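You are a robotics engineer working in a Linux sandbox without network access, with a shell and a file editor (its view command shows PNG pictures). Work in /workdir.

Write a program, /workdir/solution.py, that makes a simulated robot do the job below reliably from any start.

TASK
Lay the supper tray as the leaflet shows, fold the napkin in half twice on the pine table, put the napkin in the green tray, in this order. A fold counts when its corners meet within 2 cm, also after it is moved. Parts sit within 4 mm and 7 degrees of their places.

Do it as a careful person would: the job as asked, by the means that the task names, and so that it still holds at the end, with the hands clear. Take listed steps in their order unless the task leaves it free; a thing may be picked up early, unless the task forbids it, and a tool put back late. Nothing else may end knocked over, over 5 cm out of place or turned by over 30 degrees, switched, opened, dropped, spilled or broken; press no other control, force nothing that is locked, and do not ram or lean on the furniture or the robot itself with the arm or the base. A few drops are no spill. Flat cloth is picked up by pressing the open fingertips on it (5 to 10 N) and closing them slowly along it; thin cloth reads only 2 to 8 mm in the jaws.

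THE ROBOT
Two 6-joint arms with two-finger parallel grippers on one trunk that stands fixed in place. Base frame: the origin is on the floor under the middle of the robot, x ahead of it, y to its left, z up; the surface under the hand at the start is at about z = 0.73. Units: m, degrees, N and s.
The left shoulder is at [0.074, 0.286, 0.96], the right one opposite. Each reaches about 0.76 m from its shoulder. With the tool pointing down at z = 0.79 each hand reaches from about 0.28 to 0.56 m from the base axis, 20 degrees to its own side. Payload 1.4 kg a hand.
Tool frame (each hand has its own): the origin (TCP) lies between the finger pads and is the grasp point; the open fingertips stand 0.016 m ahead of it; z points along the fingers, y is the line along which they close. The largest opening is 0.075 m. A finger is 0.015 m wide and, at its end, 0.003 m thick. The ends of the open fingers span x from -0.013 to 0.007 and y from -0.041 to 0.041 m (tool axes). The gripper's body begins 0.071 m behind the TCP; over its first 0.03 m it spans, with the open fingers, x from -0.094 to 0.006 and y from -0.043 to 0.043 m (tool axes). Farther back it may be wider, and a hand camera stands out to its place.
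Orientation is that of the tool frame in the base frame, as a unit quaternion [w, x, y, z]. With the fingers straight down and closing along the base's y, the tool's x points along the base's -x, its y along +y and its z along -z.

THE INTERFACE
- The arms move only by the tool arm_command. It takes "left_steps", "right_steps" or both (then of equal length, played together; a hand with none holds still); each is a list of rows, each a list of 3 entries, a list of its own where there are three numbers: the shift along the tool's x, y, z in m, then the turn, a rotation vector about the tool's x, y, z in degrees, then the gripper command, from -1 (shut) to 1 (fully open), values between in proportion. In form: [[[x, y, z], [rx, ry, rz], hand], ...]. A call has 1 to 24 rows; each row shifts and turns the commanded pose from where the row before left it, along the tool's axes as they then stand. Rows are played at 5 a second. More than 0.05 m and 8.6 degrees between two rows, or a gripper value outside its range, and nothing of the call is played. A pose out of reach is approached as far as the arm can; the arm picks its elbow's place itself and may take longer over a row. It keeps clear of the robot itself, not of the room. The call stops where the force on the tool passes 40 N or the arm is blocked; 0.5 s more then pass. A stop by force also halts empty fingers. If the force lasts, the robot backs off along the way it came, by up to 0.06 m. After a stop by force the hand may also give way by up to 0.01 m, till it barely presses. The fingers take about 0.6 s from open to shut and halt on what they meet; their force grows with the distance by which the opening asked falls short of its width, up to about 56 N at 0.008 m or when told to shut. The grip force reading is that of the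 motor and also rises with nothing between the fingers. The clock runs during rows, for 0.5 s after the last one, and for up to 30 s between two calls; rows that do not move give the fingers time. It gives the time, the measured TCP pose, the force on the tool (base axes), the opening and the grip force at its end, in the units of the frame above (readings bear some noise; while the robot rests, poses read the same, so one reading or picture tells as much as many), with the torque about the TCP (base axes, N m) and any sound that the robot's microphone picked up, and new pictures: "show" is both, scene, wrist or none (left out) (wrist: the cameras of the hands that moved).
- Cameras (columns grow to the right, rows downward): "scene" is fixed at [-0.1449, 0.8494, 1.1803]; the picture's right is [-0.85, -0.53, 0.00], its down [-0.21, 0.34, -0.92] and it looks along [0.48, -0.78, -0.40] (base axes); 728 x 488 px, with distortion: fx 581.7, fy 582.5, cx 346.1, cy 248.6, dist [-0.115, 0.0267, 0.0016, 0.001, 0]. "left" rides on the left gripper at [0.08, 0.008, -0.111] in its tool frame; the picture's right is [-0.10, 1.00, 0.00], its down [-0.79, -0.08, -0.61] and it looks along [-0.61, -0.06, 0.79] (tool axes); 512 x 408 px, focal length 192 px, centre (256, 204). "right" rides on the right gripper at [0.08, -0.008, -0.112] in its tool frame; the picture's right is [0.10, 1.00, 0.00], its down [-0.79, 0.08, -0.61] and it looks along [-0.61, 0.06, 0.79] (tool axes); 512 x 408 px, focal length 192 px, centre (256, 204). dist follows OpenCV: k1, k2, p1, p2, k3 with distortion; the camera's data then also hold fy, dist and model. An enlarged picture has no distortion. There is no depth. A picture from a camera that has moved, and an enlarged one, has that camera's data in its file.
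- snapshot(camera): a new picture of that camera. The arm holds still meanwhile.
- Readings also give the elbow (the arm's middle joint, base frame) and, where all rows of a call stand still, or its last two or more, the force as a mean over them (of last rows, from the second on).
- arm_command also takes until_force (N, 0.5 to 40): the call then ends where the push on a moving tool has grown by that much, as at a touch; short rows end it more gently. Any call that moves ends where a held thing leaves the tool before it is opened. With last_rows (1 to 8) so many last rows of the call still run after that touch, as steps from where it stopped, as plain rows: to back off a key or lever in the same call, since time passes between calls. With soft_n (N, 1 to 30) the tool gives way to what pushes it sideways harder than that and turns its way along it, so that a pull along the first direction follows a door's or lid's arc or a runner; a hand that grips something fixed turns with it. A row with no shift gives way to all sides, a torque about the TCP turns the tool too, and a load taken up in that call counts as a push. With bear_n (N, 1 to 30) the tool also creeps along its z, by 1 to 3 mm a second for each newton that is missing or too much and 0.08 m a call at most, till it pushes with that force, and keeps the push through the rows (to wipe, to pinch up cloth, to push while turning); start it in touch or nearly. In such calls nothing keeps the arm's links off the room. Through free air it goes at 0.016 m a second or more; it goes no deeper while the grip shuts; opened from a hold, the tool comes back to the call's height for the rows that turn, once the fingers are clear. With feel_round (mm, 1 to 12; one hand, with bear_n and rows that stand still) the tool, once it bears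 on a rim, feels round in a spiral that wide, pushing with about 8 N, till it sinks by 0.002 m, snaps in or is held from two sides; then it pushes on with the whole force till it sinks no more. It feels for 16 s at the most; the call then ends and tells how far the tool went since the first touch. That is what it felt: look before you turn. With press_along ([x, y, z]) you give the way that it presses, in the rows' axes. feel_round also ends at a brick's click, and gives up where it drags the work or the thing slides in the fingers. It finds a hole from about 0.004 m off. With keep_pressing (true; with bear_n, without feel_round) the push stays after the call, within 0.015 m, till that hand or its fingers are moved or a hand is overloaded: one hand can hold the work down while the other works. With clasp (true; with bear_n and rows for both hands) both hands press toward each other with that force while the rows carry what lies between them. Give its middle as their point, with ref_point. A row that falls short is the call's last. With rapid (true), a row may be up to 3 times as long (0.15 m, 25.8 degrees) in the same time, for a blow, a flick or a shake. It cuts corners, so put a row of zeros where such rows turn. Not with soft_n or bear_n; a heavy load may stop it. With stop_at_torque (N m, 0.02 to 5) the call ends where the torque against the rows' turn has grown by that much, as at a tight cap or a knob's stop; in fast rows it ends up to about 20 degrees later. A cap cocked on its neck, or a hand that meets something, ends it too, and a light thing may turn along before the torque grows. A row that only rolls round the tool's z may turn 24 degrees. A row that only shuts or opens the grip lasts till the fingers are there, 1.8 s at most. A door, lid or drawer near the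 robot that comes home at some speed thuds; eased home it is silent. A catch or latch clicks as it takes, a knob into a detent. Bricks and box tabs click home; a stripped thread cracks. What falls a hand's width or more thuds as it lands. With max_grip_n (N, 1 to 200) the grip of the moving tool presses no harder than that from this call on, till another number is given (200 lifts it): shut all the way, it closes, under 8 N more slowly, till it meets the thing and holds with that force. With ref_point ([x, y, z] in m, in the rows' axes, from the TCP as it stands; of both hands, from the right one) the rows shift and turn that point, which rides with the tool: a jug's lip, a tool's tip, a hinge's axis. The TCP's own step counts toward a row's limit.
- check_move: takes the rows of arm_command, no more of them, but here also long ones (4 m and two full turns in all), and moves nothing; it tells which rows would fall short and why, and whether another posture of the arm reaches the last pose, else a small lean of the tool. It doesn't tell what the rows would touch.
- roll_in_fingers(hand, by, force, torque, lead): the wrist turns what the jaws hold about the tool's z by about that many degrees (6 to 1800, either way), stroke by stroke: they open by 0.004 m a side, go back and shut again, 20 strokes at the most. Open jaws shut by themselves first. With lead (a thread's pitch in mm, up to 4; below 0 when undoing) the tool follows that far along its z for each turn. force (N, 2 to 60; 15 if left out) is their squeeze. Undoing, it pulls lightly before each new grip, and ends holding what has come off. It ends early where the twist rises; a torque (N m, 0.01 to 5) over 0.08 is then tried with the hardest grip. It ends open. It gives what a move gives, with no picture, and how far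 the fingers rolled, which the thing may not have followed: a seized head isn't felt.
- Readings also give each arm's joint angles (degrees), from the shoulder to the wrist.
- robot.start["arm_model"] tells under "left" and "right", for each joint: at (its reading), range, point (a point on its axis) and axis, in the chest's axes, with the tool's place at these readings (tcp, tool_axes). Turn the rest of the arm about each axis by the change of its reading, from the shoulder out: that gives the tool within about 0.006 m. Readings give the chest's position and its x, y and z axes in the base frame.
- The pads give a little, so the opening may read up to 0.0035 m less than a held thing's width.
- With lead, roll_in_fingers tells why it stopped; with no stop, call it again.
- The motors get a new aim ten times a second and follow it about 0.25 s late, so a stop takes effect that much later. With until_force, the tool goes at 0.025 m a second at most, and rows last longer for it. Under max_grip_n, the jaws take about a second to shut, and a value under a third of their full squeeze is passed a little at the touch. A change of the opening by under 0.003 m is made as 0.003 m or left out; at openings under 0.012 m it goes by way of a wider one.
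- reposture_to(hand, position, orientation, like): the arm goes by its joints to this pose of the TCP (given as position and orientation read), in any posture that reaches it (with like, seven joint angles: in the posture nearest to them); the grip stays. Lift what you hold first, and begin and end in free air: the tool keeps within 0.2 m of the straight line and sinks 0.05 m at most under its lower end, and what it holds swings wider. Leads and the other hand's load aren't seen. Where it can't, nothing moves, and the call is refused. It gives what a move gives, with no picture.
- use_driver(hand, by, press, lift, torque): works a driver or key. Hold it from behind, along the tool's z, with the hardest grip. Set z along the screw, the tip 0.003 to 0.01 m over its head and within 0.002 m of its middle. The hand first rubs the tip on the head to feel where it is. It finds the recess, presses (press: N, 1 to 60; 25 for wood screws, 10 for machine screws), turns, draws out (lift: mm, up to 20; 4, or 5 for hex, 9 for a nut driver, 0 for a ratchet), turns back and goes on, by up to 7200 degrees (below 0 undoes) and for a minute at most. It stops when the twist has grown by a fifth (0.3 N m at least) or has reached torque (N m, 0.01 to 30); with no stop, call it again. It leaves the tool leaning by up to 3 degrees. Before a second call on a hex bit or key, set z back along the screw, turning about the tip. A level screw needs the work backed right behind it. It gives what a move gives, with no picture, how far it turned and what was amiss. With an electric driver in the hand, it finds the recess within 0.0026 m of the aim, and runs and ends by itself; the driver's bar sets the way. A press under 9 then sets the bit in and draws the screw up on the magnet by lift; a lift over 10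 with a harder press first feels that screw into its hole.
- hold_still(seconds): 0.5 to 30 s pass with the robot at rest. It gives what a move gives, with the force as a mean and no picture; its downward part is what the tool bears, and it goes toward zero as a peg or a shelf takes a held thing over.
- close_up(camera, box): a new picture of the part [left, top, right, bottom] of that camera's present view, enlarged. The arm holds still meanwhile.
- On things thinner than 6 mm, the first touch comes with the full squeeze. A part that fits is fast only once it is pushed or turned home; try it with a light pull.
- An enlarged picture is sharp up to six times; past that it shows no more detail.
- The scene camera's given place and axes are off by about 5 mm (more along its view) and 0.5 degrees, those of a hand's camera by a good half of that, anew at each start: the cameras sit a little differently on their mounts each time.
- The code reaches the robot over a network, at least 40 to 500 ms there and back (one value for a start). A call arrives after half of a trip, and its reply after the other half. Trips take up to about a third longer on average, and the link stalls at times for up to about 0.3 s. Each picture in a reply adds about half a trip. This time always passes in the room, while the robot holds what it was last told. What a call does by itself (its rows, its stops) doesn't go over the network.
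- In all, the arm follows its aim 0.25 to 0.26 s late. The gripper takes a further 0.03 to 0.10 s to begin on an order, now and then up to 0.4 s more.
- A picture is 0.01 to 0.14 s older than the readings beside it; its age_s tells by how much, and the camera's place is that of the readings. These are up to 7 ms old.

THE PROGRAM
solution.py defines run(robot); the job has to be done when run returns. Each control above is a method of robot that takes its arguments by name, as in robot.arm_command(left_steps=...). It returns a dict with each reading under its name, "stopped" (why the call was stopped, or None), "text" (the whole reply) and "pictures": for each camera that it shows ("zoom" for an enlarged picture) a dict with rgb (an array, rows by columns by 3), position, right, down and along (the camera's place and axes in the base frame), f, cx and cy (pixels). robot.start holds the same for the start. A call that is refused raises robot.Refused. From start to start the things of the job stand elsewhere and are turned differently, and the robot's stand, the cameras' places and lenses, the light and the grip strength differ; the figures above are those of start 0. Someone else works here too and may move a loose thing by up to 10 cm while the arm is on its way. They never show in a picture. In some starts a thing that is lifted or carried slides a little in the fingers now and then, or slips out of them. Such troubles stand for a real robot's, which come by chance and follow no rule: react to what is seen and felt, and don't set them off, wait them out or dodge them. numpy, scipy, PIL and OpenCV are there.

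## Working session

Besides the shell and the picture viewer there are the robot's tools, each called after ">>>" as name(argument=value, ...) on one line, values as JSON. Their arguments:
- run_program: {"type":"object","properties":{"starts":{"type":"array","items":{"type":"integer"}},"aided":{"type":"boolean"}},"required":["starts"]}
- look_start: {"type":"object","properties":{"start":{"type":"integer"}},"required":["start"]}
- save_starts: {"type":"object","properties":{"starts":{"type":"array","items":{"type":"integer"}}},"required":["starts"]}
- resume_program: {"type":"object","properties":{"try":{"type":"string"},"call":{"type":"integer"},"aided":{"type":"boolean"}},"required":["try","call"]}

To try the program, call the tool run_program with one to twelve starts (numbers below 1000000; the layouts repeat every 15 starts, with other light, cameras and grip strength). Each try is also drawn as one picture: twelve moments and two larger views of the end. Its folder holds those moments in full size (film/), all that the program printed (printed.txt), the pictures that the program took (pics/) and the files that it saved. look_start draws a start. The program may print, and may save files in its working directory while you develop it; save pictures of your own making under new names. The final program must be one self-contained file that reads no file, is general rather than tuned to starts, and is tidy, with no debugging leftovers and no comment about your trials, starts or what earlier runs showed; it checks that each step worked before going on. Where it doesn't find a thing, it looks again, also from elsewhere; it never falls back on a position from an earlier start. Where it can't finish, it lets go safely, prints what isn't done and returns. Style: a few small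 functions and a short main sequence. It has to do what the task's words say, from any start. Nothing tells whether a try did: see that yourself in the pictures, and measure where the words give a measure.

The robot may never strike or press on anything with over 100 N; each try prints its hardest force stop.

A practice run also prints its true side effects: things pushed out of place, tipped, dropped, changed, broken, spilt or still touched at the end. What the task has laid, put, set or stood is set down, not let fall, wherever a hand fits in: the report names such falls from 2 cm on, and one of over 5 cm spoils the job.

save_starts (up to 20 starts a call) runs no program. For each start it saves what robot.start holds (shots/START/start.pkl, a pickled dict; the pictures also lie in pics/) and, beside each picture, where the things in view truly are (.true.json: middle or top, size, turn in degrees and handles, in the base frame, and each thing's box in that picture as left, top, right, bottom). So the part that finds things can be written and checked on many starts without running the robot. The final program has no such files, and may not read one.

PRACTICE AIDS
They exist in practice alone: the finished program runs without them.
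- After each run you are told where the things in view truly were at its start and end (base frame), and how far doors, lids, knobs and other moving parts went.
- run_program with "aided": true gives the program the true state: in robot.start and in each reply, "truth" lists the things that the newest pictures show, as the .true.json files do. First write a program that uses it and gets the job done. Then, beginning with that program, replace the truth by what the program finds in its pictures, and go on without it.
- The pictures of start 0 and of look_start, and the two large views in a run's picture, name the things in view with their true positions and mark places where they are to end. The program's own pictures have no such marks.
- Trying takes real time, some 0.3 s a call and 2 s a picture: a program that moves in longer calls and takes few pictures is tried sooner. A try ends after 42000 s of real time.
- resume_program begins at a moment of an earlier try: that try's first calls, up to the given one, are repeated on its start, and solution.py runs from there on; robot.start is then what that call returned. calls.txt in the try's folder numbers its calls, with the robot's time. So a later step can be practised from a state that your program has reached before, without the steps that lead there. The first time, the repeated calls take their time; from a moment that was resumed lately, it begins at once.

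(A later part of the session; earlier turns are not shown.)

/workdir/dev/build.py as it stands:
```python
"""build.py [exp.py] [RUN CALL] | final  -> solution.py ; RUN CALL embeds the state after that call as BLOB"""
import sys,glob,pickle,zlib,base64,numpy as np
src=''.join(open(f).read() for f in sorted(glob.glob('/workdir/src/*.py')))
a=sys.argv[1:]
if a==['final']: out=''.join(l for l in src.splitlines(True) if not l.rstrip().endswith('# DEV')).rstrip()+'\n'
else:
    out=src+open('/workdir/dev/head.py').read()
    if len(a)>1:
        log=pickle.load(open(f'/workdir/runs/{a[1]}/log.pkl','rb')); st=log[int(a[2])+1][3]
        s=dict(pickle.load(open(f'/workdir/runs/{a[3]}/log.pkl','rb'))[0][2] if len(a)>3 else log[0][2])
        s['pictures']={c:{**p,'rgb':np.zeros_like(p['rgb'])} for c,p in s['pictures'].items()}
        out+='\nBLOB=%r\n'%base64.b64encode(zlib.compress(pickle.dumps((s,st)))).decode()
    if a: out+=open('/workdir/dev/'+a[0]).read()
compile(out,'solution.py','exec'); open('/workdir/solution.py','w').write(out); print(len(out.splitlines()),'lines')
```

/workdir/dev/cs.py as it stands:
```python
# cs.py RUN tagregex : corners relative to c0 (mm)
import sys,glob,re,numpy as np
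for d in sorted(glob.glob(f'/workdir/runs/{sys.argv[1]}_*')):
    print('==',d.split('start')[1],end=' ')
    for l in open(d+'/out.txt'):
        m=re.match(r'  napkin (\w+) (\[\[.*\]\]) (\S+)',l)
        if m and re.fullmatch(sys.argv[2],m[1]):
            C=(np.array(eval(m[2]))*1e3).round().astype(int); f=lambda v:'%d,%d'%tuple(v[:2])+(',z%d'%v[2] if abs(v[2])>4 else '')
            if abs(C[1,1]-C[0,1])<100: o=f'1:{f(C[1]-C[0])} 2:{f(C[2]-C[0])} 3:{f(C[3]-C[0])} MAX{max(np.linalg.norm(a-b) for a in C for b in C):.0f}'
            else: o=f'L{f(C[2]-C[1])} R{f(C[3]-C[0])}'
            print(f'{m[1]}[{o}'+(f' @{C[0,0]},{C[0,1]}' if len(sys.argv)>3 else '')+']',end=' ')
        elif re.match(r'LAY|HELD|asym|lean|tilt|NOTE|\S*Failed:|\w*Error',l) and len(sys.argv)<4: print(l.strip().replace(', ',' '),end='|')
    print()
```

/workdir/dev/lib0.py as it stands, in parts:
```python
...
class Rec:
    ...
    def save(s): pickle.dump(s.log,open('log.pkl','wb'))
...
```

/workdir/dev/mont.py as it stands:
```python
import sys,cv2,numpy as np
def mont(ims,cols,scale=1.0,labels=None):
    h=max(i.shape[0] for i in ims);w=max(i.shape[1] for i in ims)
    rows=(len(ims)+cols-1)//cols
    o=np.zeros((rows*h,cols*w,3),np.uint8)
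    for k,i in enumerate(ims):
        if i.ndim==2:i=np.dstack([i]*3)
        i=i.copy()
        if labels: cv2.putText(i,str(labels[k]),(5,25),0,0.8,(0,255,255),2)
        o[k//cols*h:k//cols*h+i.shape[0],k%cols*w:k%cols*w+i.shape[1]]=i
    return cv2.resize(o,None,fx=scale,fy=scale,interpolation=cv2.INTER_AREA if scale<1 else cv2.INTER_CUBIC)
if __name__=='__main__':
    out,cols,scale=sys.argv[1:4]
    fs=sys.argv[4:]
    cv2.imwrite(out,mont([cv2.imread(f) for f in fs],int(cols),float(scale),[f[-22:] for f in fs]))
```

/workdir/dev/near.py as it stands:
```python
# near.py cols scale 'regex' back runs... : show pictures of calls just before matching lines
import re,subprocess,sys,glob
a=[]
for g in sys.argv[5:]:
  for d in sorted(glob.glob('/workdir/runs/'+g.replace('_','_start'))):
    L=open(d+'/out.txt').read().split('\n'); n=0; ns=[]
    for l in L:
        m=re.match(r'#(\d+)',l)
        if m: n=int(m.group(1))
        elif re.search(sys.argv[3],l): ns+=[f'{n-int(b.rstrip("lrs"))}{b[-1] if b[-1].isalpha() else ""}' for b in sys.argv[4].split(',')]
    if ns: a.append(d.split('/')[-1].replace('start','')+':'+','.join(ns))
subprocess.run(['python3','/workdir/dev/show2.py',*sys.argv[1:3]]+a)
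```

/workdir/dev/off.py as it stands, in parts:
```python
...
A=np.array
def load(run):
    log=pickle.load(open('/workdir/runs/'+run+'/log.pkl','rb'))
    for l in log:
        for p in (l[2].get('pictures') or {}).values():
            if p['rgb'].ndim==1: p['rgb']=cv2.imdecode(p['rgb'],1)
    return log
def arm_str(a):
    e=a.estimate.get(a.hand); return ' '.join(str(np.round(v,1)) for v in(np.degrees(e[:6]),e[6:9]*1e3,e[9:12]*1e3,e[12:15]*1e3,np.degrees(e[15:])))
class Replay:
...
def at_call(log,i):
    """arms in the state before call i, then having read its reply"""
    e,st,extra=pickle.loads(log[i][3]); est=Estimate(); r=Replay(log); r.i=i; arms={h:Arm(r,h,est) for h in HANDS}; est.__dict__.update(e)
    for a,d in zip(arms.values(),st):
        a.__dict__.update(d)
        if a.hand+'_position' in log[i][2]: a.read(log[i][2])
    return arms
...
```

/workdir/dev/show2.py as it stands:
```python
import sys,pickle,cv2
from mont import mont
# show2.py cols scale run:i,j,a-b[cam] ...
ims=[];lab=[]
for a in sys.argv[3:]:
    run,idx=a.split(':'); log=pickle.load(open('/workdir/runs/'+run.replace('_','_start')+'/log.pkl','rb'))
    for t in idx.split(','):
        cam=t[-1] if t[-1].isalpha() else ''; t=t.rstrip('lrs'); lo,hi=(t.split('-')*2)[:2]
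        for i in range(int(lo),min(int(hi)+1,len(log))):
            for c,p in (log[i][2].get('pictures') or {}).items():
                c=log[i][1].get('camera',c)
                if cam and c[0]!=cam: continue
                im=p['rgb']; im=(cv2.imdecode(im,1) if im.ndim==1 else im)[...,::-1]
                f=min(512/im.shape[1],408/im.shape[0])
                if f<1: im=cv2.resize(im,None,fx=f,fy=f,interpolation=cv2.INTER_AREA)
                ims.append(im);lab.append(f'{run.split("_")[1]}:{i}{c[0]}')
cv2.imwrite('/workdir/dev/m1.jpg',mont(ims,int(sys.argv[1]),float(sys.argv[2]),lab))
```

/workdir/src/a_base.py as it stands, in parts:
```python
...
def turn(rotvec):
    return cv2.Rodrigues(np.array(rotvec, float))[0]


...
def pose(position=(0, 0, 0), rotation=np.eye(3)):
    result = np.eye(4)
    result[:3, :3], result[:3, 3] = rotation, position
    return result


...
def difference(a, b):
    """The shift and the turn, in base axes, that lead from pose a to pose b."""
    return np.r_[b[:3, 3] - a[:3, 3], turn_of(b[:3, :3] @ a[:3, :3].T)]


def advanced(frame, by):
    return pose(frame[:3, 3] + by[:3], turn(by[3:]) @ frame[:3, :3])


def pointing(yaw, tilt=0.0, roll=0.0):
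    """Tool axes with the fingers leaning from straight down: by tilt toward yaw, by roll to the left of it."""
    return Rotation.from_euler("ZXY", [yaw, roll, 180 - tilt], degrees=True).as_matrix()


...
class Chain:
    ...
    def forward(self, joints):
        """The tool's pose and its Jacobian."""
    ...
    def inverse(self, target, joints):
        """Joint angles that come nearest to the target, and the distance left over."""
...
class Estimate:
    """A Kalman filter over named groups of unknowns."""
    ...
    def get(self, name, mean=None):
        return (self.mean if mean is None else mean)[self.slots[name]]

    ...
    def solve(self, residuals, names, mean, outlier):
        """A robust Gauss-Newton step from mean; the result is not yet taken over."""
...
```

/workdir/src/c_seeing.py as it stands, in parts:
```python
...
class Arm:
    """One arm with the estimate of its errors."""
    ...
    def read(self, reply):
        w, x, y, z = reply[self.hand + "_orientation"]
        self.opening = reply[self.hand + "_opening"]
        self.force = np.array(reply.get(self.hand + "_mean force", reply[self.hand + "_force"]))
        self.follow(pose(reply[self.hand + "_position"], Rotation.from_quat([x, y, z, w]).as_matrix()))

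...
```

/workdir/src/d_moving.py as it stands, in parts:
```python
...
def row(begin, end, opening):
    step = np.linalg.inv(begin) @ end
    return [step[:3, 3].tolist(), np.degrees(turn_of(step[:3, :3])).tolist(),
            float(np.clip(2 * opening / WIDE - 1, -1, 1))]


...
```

```bash
cd /workdir; grep -h -E "^touch|^LAY" runs/018_*/out.txt | head -50; cat > dev/k1.py <<'EOF'
from off import *
import re
rows=[]
for d in sorted(glob.glob('/workdir/runs/012_*'))[:6]:
    log=pickle.load(open(d+'/log.pkl','rb')); R=[]
    est=Estimate(); r=Replay(log); a=Arm(r,'right',est); aim=a.reading.copy()
    for i,(n,k,q,st) in enumerate(log):
        if n!='arm_command' or 'right_steps' not in k: continue
        if q['stopped'] or 'bear_n' in k or any('reach' in x for x in q): break
        for s in k['right_steps']: aim=aim@pose(s[0],turn(np.radians(s[1])))
        a.read(q); J=a.chain.forward(a.joints)[1]
        lag=np.linalg.solve(J,difference(a.reading,aim)); tau=J.T@np.r_[q['right_force'],q['right_wrist_torque']]
        R.append(np.r_[lag,tau])
    R=A(R); print(d[-7:],len(R),[(round(np.polyfit(R[:,j],R[:,6+j],1)[0]),round(np.corrcoef(R[:,j],R[:,6+j])[0,1],2),round(np.degrees(np.mean(R[:,j])),2),round(np.degrees(np.std(R[:,j])),2)) for j in range(6)])
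print(q['text'])
EOF
cd dev; python3 k1.py | sed 's/np.float64//g'
```

```text
LAY 2 A 0.056 20
touch [ 0.5 -0.6  4.8] [-0.  -0.5  0.1]
touch [0.  1.1 3.3] [-0.1 -0.   0.1]
touch1 [ 2.8 -1.1  3.8] [ 0.6 -1.   0.2]
touch1 [6.5 3.  2.8] [ 0.3 -1.5 -0.3]
LAY 3 A 0.056 28
touch [-0.4 -0.1  2.5] [ 0.5  0.2 -0.2]
touch [1.6 0.6 4.2] [ 0.1 -0.1 -0.1]
touch1 [10.5 -0.4  1.3] [ 1.3 -1.9  0.2]
touch1 [10.8 -0.1  3.4] [-0.7 -2.3 -0.3]
touch [-1.3  0.2  0.4] [ 0.2  1.2 -0.2]
touch1 [ 6.2 -5.9 -2.2] [ 0.1  0.9 -0.2]
LAY 5 A 0.075 20
touch [-0.7 -0.7 -1. ] [ 0.7  0.1 -0. ]
touch [-0.8  2.2  1.9] [ 0.1 -0.1  0.3]
touch1 [ 6.3 -1.8 -2.5] [ 1.4 -1.3  0.5]
touch1 [3.2 1.4 1.5] [-0.8 -1.5 -0.1]
touch [ 1.4 -3.1 -0.6] [-0.1  0.3  0.1]
touch1 [ 4.6 -4.8 -3. ] [-0.5  0.7 -0.2]
LAY 2 D 0.075 6
touch [0.2 2.6 2.9] [ 0.4 -0.1 -0. ]
touch [ 1.1 -0.1  3.9] [-0.1 -0.1  0.2]
touch1 [9.4 1.5 1.9] [ 0.3 -2.2  0.2]
touch1 [10.1  0.9  3.3] [-0.3 -2.4 -0. ]
touch [ 1.7 -1.3  5.4] [-0.6 -0.4  0.1]
touch1 [ 2.7 -1.7  5. ] [-0.8 -0.6 -0. ]
LAY 3 D 0.06 6
touch [-0.8 -0.4  2.7] [ 0.2  0.3 -0.2]
touch [ 0.9 -0.4  2.3] [-0.2  0.  -0. ]
touch1 [ 7.8 -0.9  1.8] [ 1.1 -1.4 -0.1]
touch1 [9.3 0.7 1.6] [-0.5 -2.2  0.2]
touch [-2.3  0.6  2.1] [0.1 0.  0. ]
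touch1 [ 0.6 -2.4  1.1] [-0.4 -0.3  0. ]
LAY 5 A 0.066 3
touch [ 0.8 -0.7  2. ] [-0.1  0.  -0.1]
touch [1.9 1.8 2.6] [ 0.  -0.3  0.2]
touch1 [ 5.4 -1.   0.9] [ 0.9 -1.1  0.4]
touch1 [6.2 3.4 1.8] [-0.4 -1.9  0.4]
touch [ 0.9 -1.2  3.3] [-0.3 -0.5  0.1]
touch1 [ 2.4 -1.6  3. ] [-0.3 -0.5 -0.2]
LAY 1 C 0.075 9
touch [ 0.7 -0.3  1.6] [ 0.1 -0.8 -0. ]
touch [-0.   1.1  3.2] [-0.4 -0.2  0.1]
touch1 [ 2.3 -0.1  0.7] [ 0.4 -1.2  0.3]
touch1 [5.5 2.5 3. ] [-0.4 -1.5 -0.1]
LAY 3 C 0.066 9
touch [-0.8  1.3  2.6] [ 0.3  0.3 -0.2]
touch [ 0.3 -0.2  3.1] [-0.  -0.1  0.1]
touch1 [6.3 1.3 1.8] [ 1.3 -1.   0.4]
touch1 [ 6.3 -0.2  2.8] [-1.  -1.7 -0.5]
start45 117 [(-6, (-0.1), (-0.01), (0.2)), (-16, (-0.33), (0.11), (0.39)), (-28, (-0.38), (-0.21), (0.37)), (5, (0.15), (-0.11), (0.51)), (-1, (-0.07), (-0.05), (0.28)), (-1, (-0.06), (-0.1), (0.26))]
start46 87 [(3, (0.08), (-0.11), (0.26)), (-9, (-0.23), (-0.07), (0.44)), (-14, (-0.19), (0.21), (0.38)), (-5, (-0.08), (-0.05), (0.31)), (-6, (-0.32), (0.19), (0.34)), (0, (0.02), (-0.26), (0.3))]
start49 110 [(13, (0.15), (0.06), (0.12)), (-18, (-0.4), (0.03), (0.4)), (-24, (-0.28), (-0.03), (0.3)), (1, (0.02), (-0.08), (0.32)), (0, (-0.02), (0.0), (0.25)), (-1, (-0.06), (0.06), (0.14))]
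start52 111 [(0, (0.0), (0.17), (0.19)), (-4, (-0.08), (0.02), (0.44)), (-28, (-0.4), (-0.1), (0.43)), (0, (0.01), (0.02), (0.46)), (1, (0.04), (0.09), (0.23)), (1, (0.07), (0.2), (0.2))]
start54 98 [(8, (0.09), (-0.0), (0.13)), (-17, (-0.4), (0.05), (0.44)), (-12, (-0.17), (-0.16), (0.37)), (9, (0.19), (-0.25), (0.39)), (0, (0.02), (-0.08), (0.25)), (2, (0.17), (0.04), (0.2))]
start56 101 [(2, (0.04), (-0.04), (0.17)), (-9, (-0.19), (0.03), (0.38)), (-10, (-0.12), (-0.02), (0.37)), (0, (-0.0), (-0.01), (0.45)), (-4, (-0.23), (0.0), (0.3)), (0, (0.01), (-0.05), (0.21))]
taken
```

```bash
cd /workdir; cat > dev/e13.py <<'EOF'
def main(r):
    est=Estimate(); a=Arm(r,'left',est); cmd=[a.reading.copy()]; R=[]
    def go(T,op=0.,**k):
        w=difference(cmd[0],T); n=1+int(max(np.linalg.norm(w[:3])/.02,np.linalg.norm(w[3:])/.1))
        P=[advanced(cmd[0],w*i/n) for i in range(n+1)]; cmd[0]=T
        q=r.arm_command(left_steps=[row(p,s,op) for p,s in zip(P,P[1:])]+[row(T,T,op)]*3,**k); a.read(q)
        J=a.chain.forward(a.joints)[1]; lag=a.chain.inverse(T,a.joints)[0]-a.joints; tau=J.T@np.r_[a.force,q['left_wrist_torque']]
        print('Z',(a.reading[:3,3]*1e3).round(1),np.degrees(difference(pose(rotation=pointing(0)),a.reading)[3:]).round(1),'F',a.force,q['left_wrist_torque'],'lag',np.degrees(lag).round(2),'tau',tau.round(2),q['stopped'] or '')
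        R.append(np.r_[lag,tau]); return q
    P=lambda z,x=.32,y=.28:pose((x,y,z),pointing(0))
    go(P(.9)); go(P(.77))
    for z in (.755,.745,.735,.725,.715,.705,.695): q=go(P(z))
    print(q['text'])
    q0=a.chain.inverse(cmd[0],a.joints)[0]
    for j in range(6):
        for s in(-1,1): go(a.chain.forward(q0+np.eye(6)[j]*s*np.radians([1.5,1.5,1.5,4,4,4][j]))[0])
    for z in (.695,.715,.735,.745,.755,.77): go(P(z))
    R=A(R); np.save('R.npy',R); print([round(np.polyfit(R[:,j],R[:,6+j],1)[0],1) for j in range(6)])
EOF
python3 dev/build.py e13.py
```

```text
1040 lines
```

>>> run_program(starts=[30,45,60], aided=true)

```text
start 30: the program ran to its end; ended at 47 s after 27 calls; force stops 1, the hardest at 45 N; side effects: none; picture: runs/020_start30/film.png
truly, at the start (base frame, m): rice bowl middle [0.555, -0.229, 0.757], turned 175.0 degrees; relish dish middle [0.62, -0.396, 0.743], turned 120.0 degrees; tea cup middle [0.498, -0.352, 0.759], turned 41.0 degrees; long chopstick middle [0.271, 0.068, 0.747], turned 75.0 degrees; long chopstick middle [0.308, 0.058, 0.747], turned 75.0 degrees; napkin middle [0.53, 0.02, 0.73], its own corners [[0.693, -0.151, 0.731], [0.698, 0.172, 0.731], [0.376, 0.184, 0.731], [0.37, -0.138, 0.731]], 100% lying open; pine table top [0.598, -0.01, 0.73], turned 90.0 degrees; basket top [0.486, 0.309, 0.735], turned -77.0 degrees; chopstick stand middle [0.29, 0.063, 0.736], turned -105.0 degrees; supper tray middle [0.333, -0.285, 0.742], turned -90.0 degrees; green tray middle [0.486, 0.309, 0.745], turned -77.0 degrees
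truly, at the end (base frame, m): rice bowl middle [0.555, -0.229, 0.757], turned 175.0 degrees; relish dish middle [0.62, -0.396, 0.743], turned 120.0 degrees; tea cup middle [0.498, -0.352, 0.759], turned 41.0 degrees; long chopstick middle [0.271, 0.068, 0.747], turned 75.0 degrees; long chopstick middle [0.308, 0.058, 0.747], turned 75.0 degrees; napkin middle [0.53, 0.02, 0.73], its own corners [[0.693, -0.151, 0.731], [0.698, 0.172, 0.731], [0.376, 0.184, 0.731], [0.37, -0.138, 0.731]], 100% lying open; pine table top [0.598, -0.01, 0.73], turned 90.0 degrees; basket top [0.486, 0.309, 0.735], turned -77.0 degrees; green tray middle [0.486, 0.309, 0.745], turned -77.0 degrees; chopstick stand middle [0.29, 0.063, 0.736], turned -105.0 degrees; supper tray middle [0.333, -0.285, 0.742], turned -90.0 degrees

start 45: the program ran to its end; ended at 47 s after 27 calls; force stops 1, the hardest at 45 N; side effects: none; picture: runs/020_start45/film.png
truly, at the start (base frame, m): rice bowl middle [0.555, -0.229, 0.757], turned 175.0 degrees; relish dish middle [0.62, -0.396, 0.743], turned 120.0 degrees; tea cup middle [0.498, -0.352, 0.759], turned 41.0 degrees; long chopstick middle [0.271, 0.068, 0.747], turned 75.0 degrees; long chopstick middle [0.308, 0.058, 0.747], turned 75.0 degrees; napkin middle [0.53, 0.02, 0.73], its own corners [[0.693, -0.151, 0.731], [0.698, 0.172, 0.731], [0.376, 0.184, 0.731], [0.37, -0.138, 0.731]], 100% lying open; pine table top [0.598, -0.01, 0.73], turned 90.0 degrees; basket top [0.486, 0.309, 0.735], turned -77.0 degrees; chopstick stand middle [0.29, 0.063, 0.736], turned -105.0 degrees; supper tray middle [0.333, -0.285, 0.742], turned -90.0 degrees; green tray middle [0.486, 0.309, 0.745], turned -77.0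 degrees
truly, at the end (base frame, m): rice bowl middle [0.555, -0.229, 0.757], turned 175.0 degrees; relish dish middle [0.62, -0.396, 0.743], turned 120.0 degrees; tea cup middle [0.498, -0.352, 0.759], turned 41.0 degrees; long chopstick middle [0.271, 0.068, 0.747], turned 75.0 degrees; long chopstick middle [0.308, 0.058, 0.747], turned 75.0 degrees; napkin middle [0.53, 0.02, 0.73], its own corners [[0.693, -0.151, 0.731], [0.698, 0.172, 0.731], [0.376, 0.184, 0.731], [0.37, -0.138, 0.731]], 100% lying open; pine table top [0.598, -0.01, 0.73], turned 90.0 degrees; basket top [0.486, 0.309, 0.735], turned -77.0 degrees; green tray middle [0.486, 0.309, 0.745], turned -77.0 degrees; supper tray middle [0.333, -0.285, 0.742], turned -90.0 degrees; chopstick stand middle [0.29, 0.063, 0.736], turned -105.0 degrees; mailer leaflet middle [0.577, 0.205, 0.498], turned -90.0 degrees

start 60: the program ran to its end; ended at 49 s after 27 calls; force stops 1, the hardest at 45 N; side effects: none; picture: runs/020_start60/film.png
truly, at the start (base frame, m): rice bowl middle [0.555, -0.229, 0.757], turned 175.0 degrees; relish dish middle [0.62, -0.396, 0.743], turned 120.0 degrees; tea cup middle [0.498, -0.352, 0.759], turned 41.0 degrees; long chopstick middle [0.271, 0.068, 0.747], turned 75.0 degrees; long chopstick middle [0.308, 0.058, 0.747], turned 75.0 degrees; napkin middle [0.53, 0.02, 0.73], its own corners [[0.693, -0.151, 0.731], [0.698, 0.172, 0.731], [0.376, 0.184, 0.731], [0.37, -0.138, 0.731]], 100% lying open; pine table top [0.598, -0.01, 0.73], turned 90.0 degrees; basket top [0.486, 0.309, 0.735], turned -77.0 degrees; supper tray middle [0.333, -0.285, 0.742], turned -90.0 degrees; chopstick stand middle [0.29, 0.063, 0.736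], turned -105.0 degrees; green tray middle [0.486, 0.309, 0.745], turned -77.0 degrees
truly, at the end (base frame, m): rice bowl middle [0.555, -0.229, 0.757], turned 175.0 degrees; relish dish middle [0.62, -0.396, 0.743], turned 120.0 degrees; tea cup middle [0.498, -0.352, 0.759], turned 41.0 degrees; long chopstick middle [0.271, 0.068, 0.747], turned 75.0 degrees; long chopstick middle [0.308, 0.058, 0.747], turned 75.0 degrees; napkin middle [0.53, 0.02, 0.73], its own corners [[0.693, -0.151, 0.731], [0.698, 0.172, 0.731], [0.376, 0.184, 0.731], [0.37, -0.138, 0.731]], 100% lying open; pine table top [0.598, -0.01, 0.73], turned 90.0 degrees; basket top [0.486, 0.309, 0.735], turned -77.0 degrees; green tray middle [0.486, 0.309, 0.745], turned -77.0 degrees; chopstick stand middle [0.29, 0.063, 0.736], turned -105.0 degrees; supper tray middle [0.333, -0.285, 0.742], turned -90.0 degrees
```

```bash
cd /workdir; grep -v '^#' runs/020_start30/out.txt | sed 's/  */ /g' | cut -c1-200; tail -n2 runs/020_start45/out.txt runs/020_start60/out.txt
```

```text
Z [320.4 278.6 902. ] [ 0.1 -0.2 0.1] F [-0.27 -0.25 0.36] [0.02, 0.03, 0.03] lag [-0.31 0.24 0.23 -0.25 -0.13 -0.43] tau [ 0.04 -0.04 0.04 0.11 -0.03 0.04] 
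Z [321.3 280.1 772. ] [ 0.1 -0.1 0. ] F [-0.08 0.11 0.5 ] [0.04, -0.03, 0.04] lag [-0.03 0.23 0.32 -0.44 -0.12 -0.03] tau [-0.07 -0.13 -0.05 0.02 0.06 0.04] 
Z [321.2 279.8 756.7] [ 0.1 -0.1 0. ] F [ 0.11 -0.13 0.59] [0.01, 0.04, 0.03] lag [-0.09 0.21 0.26 -0.37 -0.12 -0.09] tau [ 0. -0.13 -0.08 0.04 -0.01 0.04] 
Z [321.7 279.8 747. ] [ 0.1 -0.2 0. ] F [ 0.2 -0.29 0.29] [0.03, 0.01, 0.02] lag [-0.09 0.29 0.26 -0.34 -0.13 -0.09] tau [ 0.05 -0.1 -0.12 -0.03 -0.02 0.03] 
Z [321.8 280. 745.1] [ 0.1 -0.2 0. ] F [-0.84 -0.17 11.15] [0.04, -0.01, 0.0] lag [-0.05 1.85 0.42 -2.05 -0.13 -0.05] tau [ 0.06 -2.53 -0.85 0.67 -0.03 0.01] 
Z [321.8 279.9 744.8] [0.2 0. 0. ] F [-1.94 0.35 18.45] [0.01, 0.03, -0.03] lag [-0.12 3.58 0.78 -4.37 -0.23 -0.12] tau [-0.02 -4.02 -1.09 1.31 0. -0.05] 
Z [322. 280. 744.7] [0.2 0.9 0. ] F [-1.55 0.17 28.57] [0.04, 0.1, -0.02] lag [-0.07 4.87 1.83 -7.64 -0.17 -0.07] tau [ 0.01 -6.5 -2.21 1.84 -0.03 -0.03] 
Z [319.8 280.4 741.8] [0.3 1.8 0. ] F [-1.59 0.27 35.19] [0.0, 0.1, -0.03] lag [-0.05 6.01 2.1 -9.97 -0.22 -0.05] tau [-0.01 -8.02 -2.68 2.3 -0.06 -0.05] 
Z [316.9 280.2 748.5] [0.3 3.2 0. ] F [-0.3 -0.4 1.4] [0.02, 0.02, 0.01] lag [ -0.07 8.69 2.8 -14.71 -0.13 -0.07] tau [ 0.1 -0.25 0. 0.17 -0.06 0.03] stopped in row 2 (left hand): the force on the too
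t: 17.2
left_position: [0.3169, 0.2802, 0.7485]
left_orientation: [-0.028, 0.0, 1.0, 0.003]
left_force: [-0.3, -0.4, 1.4]
left_wrist_torque: [0.02, 0.02, 0.01]
left_opening: 0.0
left_grip_force: 0.1
left_joint angles: [3.9, 31.9, 0.0, 123.7, 27.6, 90.2, 3.9]
left_elbow: [0.2191, 0.289, 1.184]
right_position: [0.3168, -0.2353, 0.9911]
right_orientation: [0.0, 0.001, 1.0, 0.004]
right_force: [0.1, -0.2, 0.1]
right_wrist_torque: [0.03, 0.0, -0.03]
right_opening: 0.0749
right_grip_force: 0.1
right_joint angles: [11.9, 7.7, 0.0, 93.8, 78.4, 89.6, 12.0]
right_elbow: [0.114, -0.289, 1.222]
left joints allow a turn about the tool's z of: [130.0, -120.0]
chest position: [-0.0001, 0.0, 0.96]
chest axes: [[1.0, 0.0, 0.0], [0.0, 1.0, 0.0], [0.0, 0.0, 1.0]]
stops so far: 1, the hardest at 45 N
stopped in row 2 (left hand): the force on the tool passed its limit at 45 N (the readings are from after the stop); the commanded pose is now the measured one
Z [322.2 282.9 745.6] [-0.3 1.7 1.1] F [-0.29 -0.78 2.25] [-0.04, 0.01, 0.02] lag [ -0.53 8.6 2.41 -12.71 0.44 -0.17] tau [ 0.19 -0.48 -0.11 0.18 -0.18 0.05] 
Z [322.1 278. 745.5] [ 1.4 1.6 -1.4] F [0.4 2.34 5.12] [-0.06, 0.0, -0.01] lag [ 0.28 8.54 2.51 -12.75 -1.25 0.14] tau [-0.61 -1.29 -0.62 0.21 0.34 -0.12] 
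Z [322.5 280.8 746. ] [ 1.3 1.6 -0.7] F [ 0.32 -0.33 -0.38] [0.03, 0.0, -0.01] lag [ -0.54 7.13 2.55 -12.86 -1.15 0.13] tau [ 0.09 0.02 -0.11 -0.1 -0.02 0.01] 
Z [322.4 280.8 745.5] [ 0.8 1.6 -0.5] F [0.42 0.32 9.14] [-0.01, 0.03, -0.02] lag [ -0.26 10.07 2.47 -12.7 -0.69 0.19] tau [-0.07 -2.28 -1.09 0.4 0.04 -0.04] 
Z [332.1 278.9 745.5] [ 0.3 0.6 -0.2] F [-0.89 0.44 2.15] [0.04, -0.01, -0.01] lag [ -0.25 7.97 2.46 -12.52 -0.3 -0.02] tau [-0.09 -0.35 0.16 0.31 0.1 -0.03] 
Z [329.7 278.7 745.8] [ 0.3 -0.9 -0.2] F [ 3.23 -0.12 4.73] [0.03, -0.02, 0.03] lag [ -0.37 9.45 3.16 -10.22 -0.41 -0.14] tau [-0.07 -1.9 -1.98 -0.61 0.04 0.03] 
Z [331.9 279.1 745.4] [ 0.2 -1. 0. ] F [-2.08 0.32 4.9 ] [0.01, 0.03, 0.03] lag [ -0.18 9.16 2.09 -14.24 -0.3 -0.18] tau [-0.07 -0.76 0.39 0.73 0.03 0.01] 
Z [307.6 280.3 746.7] [ 0.6 5.3 -0.2] F [ 0.14 -0.2 1.6 ] [0.01, -0.02, -0.01] lag [ -0.25 8.06 2.52 -11.88 -0.21 -0.04] tau [ 0.06 -0.42 -0.23 0.05 -0.02 -0. ] 
Z [309.3 278.6 746.4] [-0.7 4.9 -0.1] F [-0.66 2.15 3.02] [0.05, 0.06, -0.03] lag [ 0.13 8.07 2.53 -15.48 -3.01 0.29] tau [-0.49 -0.46 0.14 0.44 0.38 -0.12] 
Z [309.5 281.9 746.3] [ 1.4 4.5 -0.1] F [-1.72 -2.6 4.04] [-0.08, 0.02, 0.0] lag [ -0.37 8.32 2.18 -15.06 2.95 -0.3 ] tau [ 0.68 -0.59 0.32 0.63 -0.53 0.1 ] 
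Z [309.6 281.4 746.2] [ 0.1 4.5 -3.7] F [-1.01 -0.3 3.83] [-0.01, 0.01, 0.04] lag [ -0.37 8.33 2.15 -14.94 0.06 -0.7 ] tau [ 0.05 -0.66 0.1 0.48 -0.08 0.06] 
Z [309.7 278. 746.1] [0.9 4.5 3.7] F [-1.92 0.74 3.42] [-0.05, -0.01, 0.0] lag [ -0.23 8.28 2.21 -15.02 -0.46 0.08] tau [-0.14 -0.38 0.54 0.66 0.04 -0.04] 
Z [310.4 279.7 746.3] [0.3 4.4 0.1] F [0.15 0.04 3.09] [0.05, 0.01, 0.01] lag [ -0.19 8.31 2.26 -14.94 -0.04 -0.3 ] tau [-0.02 -0.73 -0.33 0.17 0.05 0.01] 
Z [319.2 278.6 759.7] [ 0.3 2.3 -0.1] F [-0.05 0.01 -0.48] [-0.02, -0.01, -0.01] lag [ -0.39 6.92 3.06 -12.28 -0.18 -0.28] tau [ 0.01 0.11 0.06 -0.03 -0.02 -0.01] 
Z [319.5 279. 778.8] [0.3 2.4 0. ] F [ 0.13 -0.09 -0.64] [-0.03, -0.01, -0.02] lag [ -0.29 6.04 3.98 -12.45 -0.17 -0.29] tau [ 0.04 0.12 0.01 -0.08 -0.04 -0.02] 
Z [320.4 278.7 788.6] [0.3 2.3 0. ] F [-0.38 0.02 -0.81] [-0.03, -0.02, -0.01] lag [ -0.34 5.64 4.46 -12.42 -0.18 -0.34] tau [ 0.01 0.24 0.24 0.03 -0.03 -0.01] 
Z [321.6 278.6 799.2] [ 0.3 2.3 -0.1] F [-0.18 0.11 -0.53] [0.01, 0.03, 0.02] lag [ -0.36 5.19 5.2 -12.7 -0.18 -0.24] tau [-0.04 0.19 0.18 0.05 0.02 0.02] 
Z [321.7 278.8 814. ] [0.3 2.3 0. ] F [ 0.36 -0.29 -0.57] [0.0, 0.0, 0.04] lag [ -0.3 4.62 5.75 -12.68 -0.18 -0.3 ] tau [ 0.03 0.08 -0.07 -0.12 -0.04 0.05] 
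[np.float64(-41.2), np.float64(0.3), np.float64(4.6), np.float64(0.2), np.float64(-9.1), np.float64(-8.8)]
wall 146.6784451007843 cpu 0.21917926
==> runs/020_start45/out.txt <==
[np.float64(-45.3), np.float64(1.2), np.float64(1.5), np.float64(-0.1), np.float64(-10.0), np.float64(-7.0)]
wall 141.8813545703888 cpu 0.21392802999999994

==> runs/020_start60/out.txt <==
[np.float64(-43.3), np.float64(1.7), np.float64(3.8), np.float64(0.5), np.float64(-8.2), np.float64(-5.3)]
wall 143.4811372756958 cpu 0.21301778000000005
```

```bash
cd /workdir; for s in 45 60; do grep '^Z' runs/020_start$s/out.txt | sed -n '5,8p' | sed 's/  */ /g' | cut -c1-200; done; cat > dev/k2.py <<'EOF'
from off import *
for s,ref in((30,'019_start30'),(45,'019_start45'),(60,'019_start60')):
    L=pickle.load(open(f'/workdir/runs/{ref}/log.pkl','rb')); i=[i for i,l in enumerate(L) if 'bear_n' in l[1] and 'left_steps' in l[1]][0]; b=at_call(L,i)['left']; err=b.estimate.get('left'); print(s,arm_str(b))
    log=pickle.load(open(f'/workdir/runs/020_start{s}/log.pkl','rb')); R=np.load(f'/workdir/runs/020_start{s}/R.npy'); a=Arm(Replay(log),'left',Estimate())
    for i in range(1,9):
        q=log[i][2]; a.read(q)
        if i<5: continue
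        w=np.r_[a.force,q['left_wrist_torque']]; t1=a.chain.forward(a.joints)[1].T@w; t2=a.chain.forward(a.joints+err[:6])[1].T@w
        print((-t1/R[i-1,:6])[1:4].round(1),(-t2/R[i-1,:6])[1:4].round(1))
print(a.chain.points,a.chain.axes,a.chain.tool)
EOF
cd dev; python3 k2.py
```

```text
Z [321.2 282.1 745.4] [ 0.3 -0.2 0.1] F [-0.24 0.03 11.1 ] [0.05, 0.0, 0.0] lag [ 0.23 2. 0.25 -2.04 -0.36 0.12] tau [-0. -2.63 -1.09 0.54 0.03 -0. ] 
Z [321.3 282. 745. ] [0.3 0.3 0.1] F [-1.86 0.17 19.48] [0.0, 0.07, 0.02] lag [ 0.23 3.45 1. -4.81 -0.32 0.12] tau [-0.03 -4.24 -1.18 1.4 -0.03 0.01] 
Z [321.3 281.9 744.6] [0.5 0.8 0. ] F [-2.06 0.51 29.85] [0.05, 0.11, -0.03] lag [ 0.15 5.04 1.51 -7.38 -0.41 0.15] tau [-0.07 -6.66 -2.09 2.03 0.06 -0.06] 
Z [319.1 281.4 741.9] [ 0.5 1.6 -0.1] F [-2.04 0.62 36.24] [0.04, 0.08, -0.01] lag [ 0.04 6.3 1.66 -9.59 -0.36 0.15] tau [-0.11 -8.15 -2.6 2.42 0.05 -0.05] 
Z [321.4 281.9 745.3] [ 0.7 -0.2 0.2] F [-0.67 0.37 10.57] [0.03, 0.02, 0.01] lag [ 0.02 1.93 0.33 -2.08 -0.7 -0.2 ] tau [-0.09 -2.39 -0.81 0.64 0.07 -0.01] 
Z [321.4 282.1 745. ] [0.7 0. 0.2] F [-1.69 0.01 19.09] [0.01, 0.07, 0.0] lag [ 0.07 3.68 0.67 -4.39 -0.69 -0.16] tau [ 0.03 -4.19 -1.23 1.32 -0.03 -0.01] 
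Z [321.4 281.8 744.5] [0.7 0.5 0.2] F [-1.9 0.29 28. ] [-0.01, 0.14, 0.0] lag [ 0.03 5.26 1.17 -6.93 -0.66 -0.2 ] tau [-0.04 -6.22 -1.97 1.88 -0.03 -0.03] 
Z [319.6 282. 741.9] [0.7 1.5 0.2] F [-1.84 0.23 35.77] [-0.02, 0.1, 0.01] lag [ 0.08 6.32 1.67 -9.52 -0.59 -0.15] tau [-0.04 -8.09 -2.66 2.34 -0.06 -0.02] 
30 [-0.1  0.8 -0.5 -1.4  0.5  0.7] [-5.9  4.   0.9] [ 1.  -1.1 -7.3] [1.3 0.2 2.3] [-0.2 -0.1 -0.1]
[ 78.7 114.7  18.7] [ 81.  119.9  17.3]
[64.4 80.2 17.2] [66.3 84.8 16.1]
[76.4 69.  13.8] [78.6 72.  12.8]
[76.4 73.  13.2] [78.6 76.3 12.3]
45 [-0.1  1.1 -0.1 -2.3  0.6  0.8] [-6.1  3.5  5.2] [ 2.4 -1.  -7.4] [ 2.6 -0.1  5.3] [-0.1 -0.3 -0.1]
[ 75.5 245.6  15.1] [ 77.5 250.7  13.4]
[70.4 67.6 16.7] [72.3 69.6 15.5]
[75.6 79.5 15.7] [77.7 81.6 14.5]
[74.1 89.8 14.4] [76.1 92.1 13.3]
60 [-0.2  1.1 -0.6 -1.5  0.3  0.7] [-5.5  5.3  1.2] [ 2.4 -2.4 -5.8] [-1.3 -1.8  5.3] [-0.1 -0.2 -0. ]
[ 70.8 140.8  17.7] [ 73.  146.5  16.3]
[ 65.2 105.6  17.2] [ 67.3 110.5  16. ]
[67.9 96.8 15.6] [ 70.  101.   14.5]
[73.4 91.3 14.1] [75.7 95.  13.1]
[[0.06   0.3002 0.9191]
 [0.0746 0.2865 0.96  ]
 [0.1254 0.239  1.2147]
 [0.3093 0.0669 1.2282]
 [0.3383 0.0398 1.1543]
 [0.3096 0.0669 1.1189]] [[ 0.      0.     -1.    ]
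 [ 0.6833  0.7302  0.    ]
 [ 0.6833  0.7302  0.    ]
 [ 0.6833  0.7302  0.    ]
 [ 0.7302 -0.6833  0.0013]
 [-0.0054 -0.0038  1.    ]] [[-1.     -0.0006  0.0054  0.2663]
 [-0.0006  1.      0.0038  0.0674]
 [-0.0054  0.0038 -1.      0.9877]
 [ 0.      0.      0.      1.    ]]
```

```bash
cd /workdir; cd dev; python3 near.py 4 0.8 'napkin (down|FOLD2)' 0 '019_*'; python3 cs.py 019 'FOLD1|down|FOLD2|held|TRAY' x
```

```text
== 30 FOLD1[L0,5 R-3,7 @598,-162] down[1:-17,77 2:-21,78 3:-4,7 MAX81 @599,-76] FOLD2[1:-7,-17 2:-8,-14 3:-4,7 MAX24 @599,-76] held[1:-6,-13 2:-5,-8 3:-3,7 MAX20 @599,-76] TRAY[1:-6,0 2:-4,8 3:-5,6 MAX9 @570,259] 
== 37 FOLD1[L-36,21 R-3,25 @633,-170] down[1:3,84,z30 2:-45,75 3:-8,23 MAX89 @636,-59] FOLD2[1:19,12 2:-18,-19 3:-7,23 MAX48 @635,-59] held[1:19,12 2:-14,-11,z5 3:-7,22 MAX40 @636,-62] TRAY[1:14,11,z10 2:-14,2 3:-9,27 MAX30 @569,237] 
== 38 FOLD1[L-14,25 R1,25 @534,-158] down[1:3,50,z41 2:-21,83,z16 3:1,25 MAX87 @533,-80] FOLD2[1:12,13 2:-20,-21,z18 3:1,25 MAX54 @533,-80] held[1:11,13 2:-20,-17,z13 3:0,25 MAX48 @534,-82] TRAY[1:12,13 2:-19,-5,z7 3:4,23 MAX37 @432,246] 
== 45 FOLD1[L-14,17 R-3,19 @590,-161] down[1:-18,49,z36 2:-34,70 3:-5,17 MAX78 @601,-81] FOLD2[1:-7,14 2:-29,71 3:-5,17 MAX77 @601,-81] held[1:-7,21 2:-28,69 3:-5,18 MAX75 @602,-84] TRAY[1:-6,33 2:-36,50 3:-7,13 MAX62 @580,249] 
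== 50 
== 52 FOLD1[L-1,9 R-12,28 @629,-167] down[1:-67,93,z15 2:-62,77 3:-21,19 MAX116 @642,-55] FOLD2[1:-19,-20 2:-33,-7,z5 3:-21,19 MAX39 @643,-58] held[1:-19,-22 2:-29,-9,z5 3:-21,20 MAX42 @651,-81] 
== 53 FOLD1[L-12,24 R1,26 @535,-160] down[1:-18,50 2:-21,94,z10 3:-4,17 MAX97 @534,-52] FOLD2[1:-11,51 2:10,-15 3:-4,18 MAX69 @534,-53] held[1:-10,51 2:10,-13 3:-4,19 MAX67 @533,-54] TRAY[1:13,44 2:26,-16 3:4,19 MAX61 @416,257] 
== 60 FOLD1[L-2,7 R-3,10 @573,-165] down[1:-30,64,z13 2:-56,50 3:-7,10 MAX75 @597,-80] FOLD2[1:-4,-49,z8 2:-24,-44,z17 3:-7,9 MAX59 @597,-80] held[1:0,-53,z5 2:-15,-43,z15 3:-7,9 MAX63 @602,-70] TRAY[1:15,-55 2:5,-39,z12 3:-10,13 MAX72 @578,302] 
```

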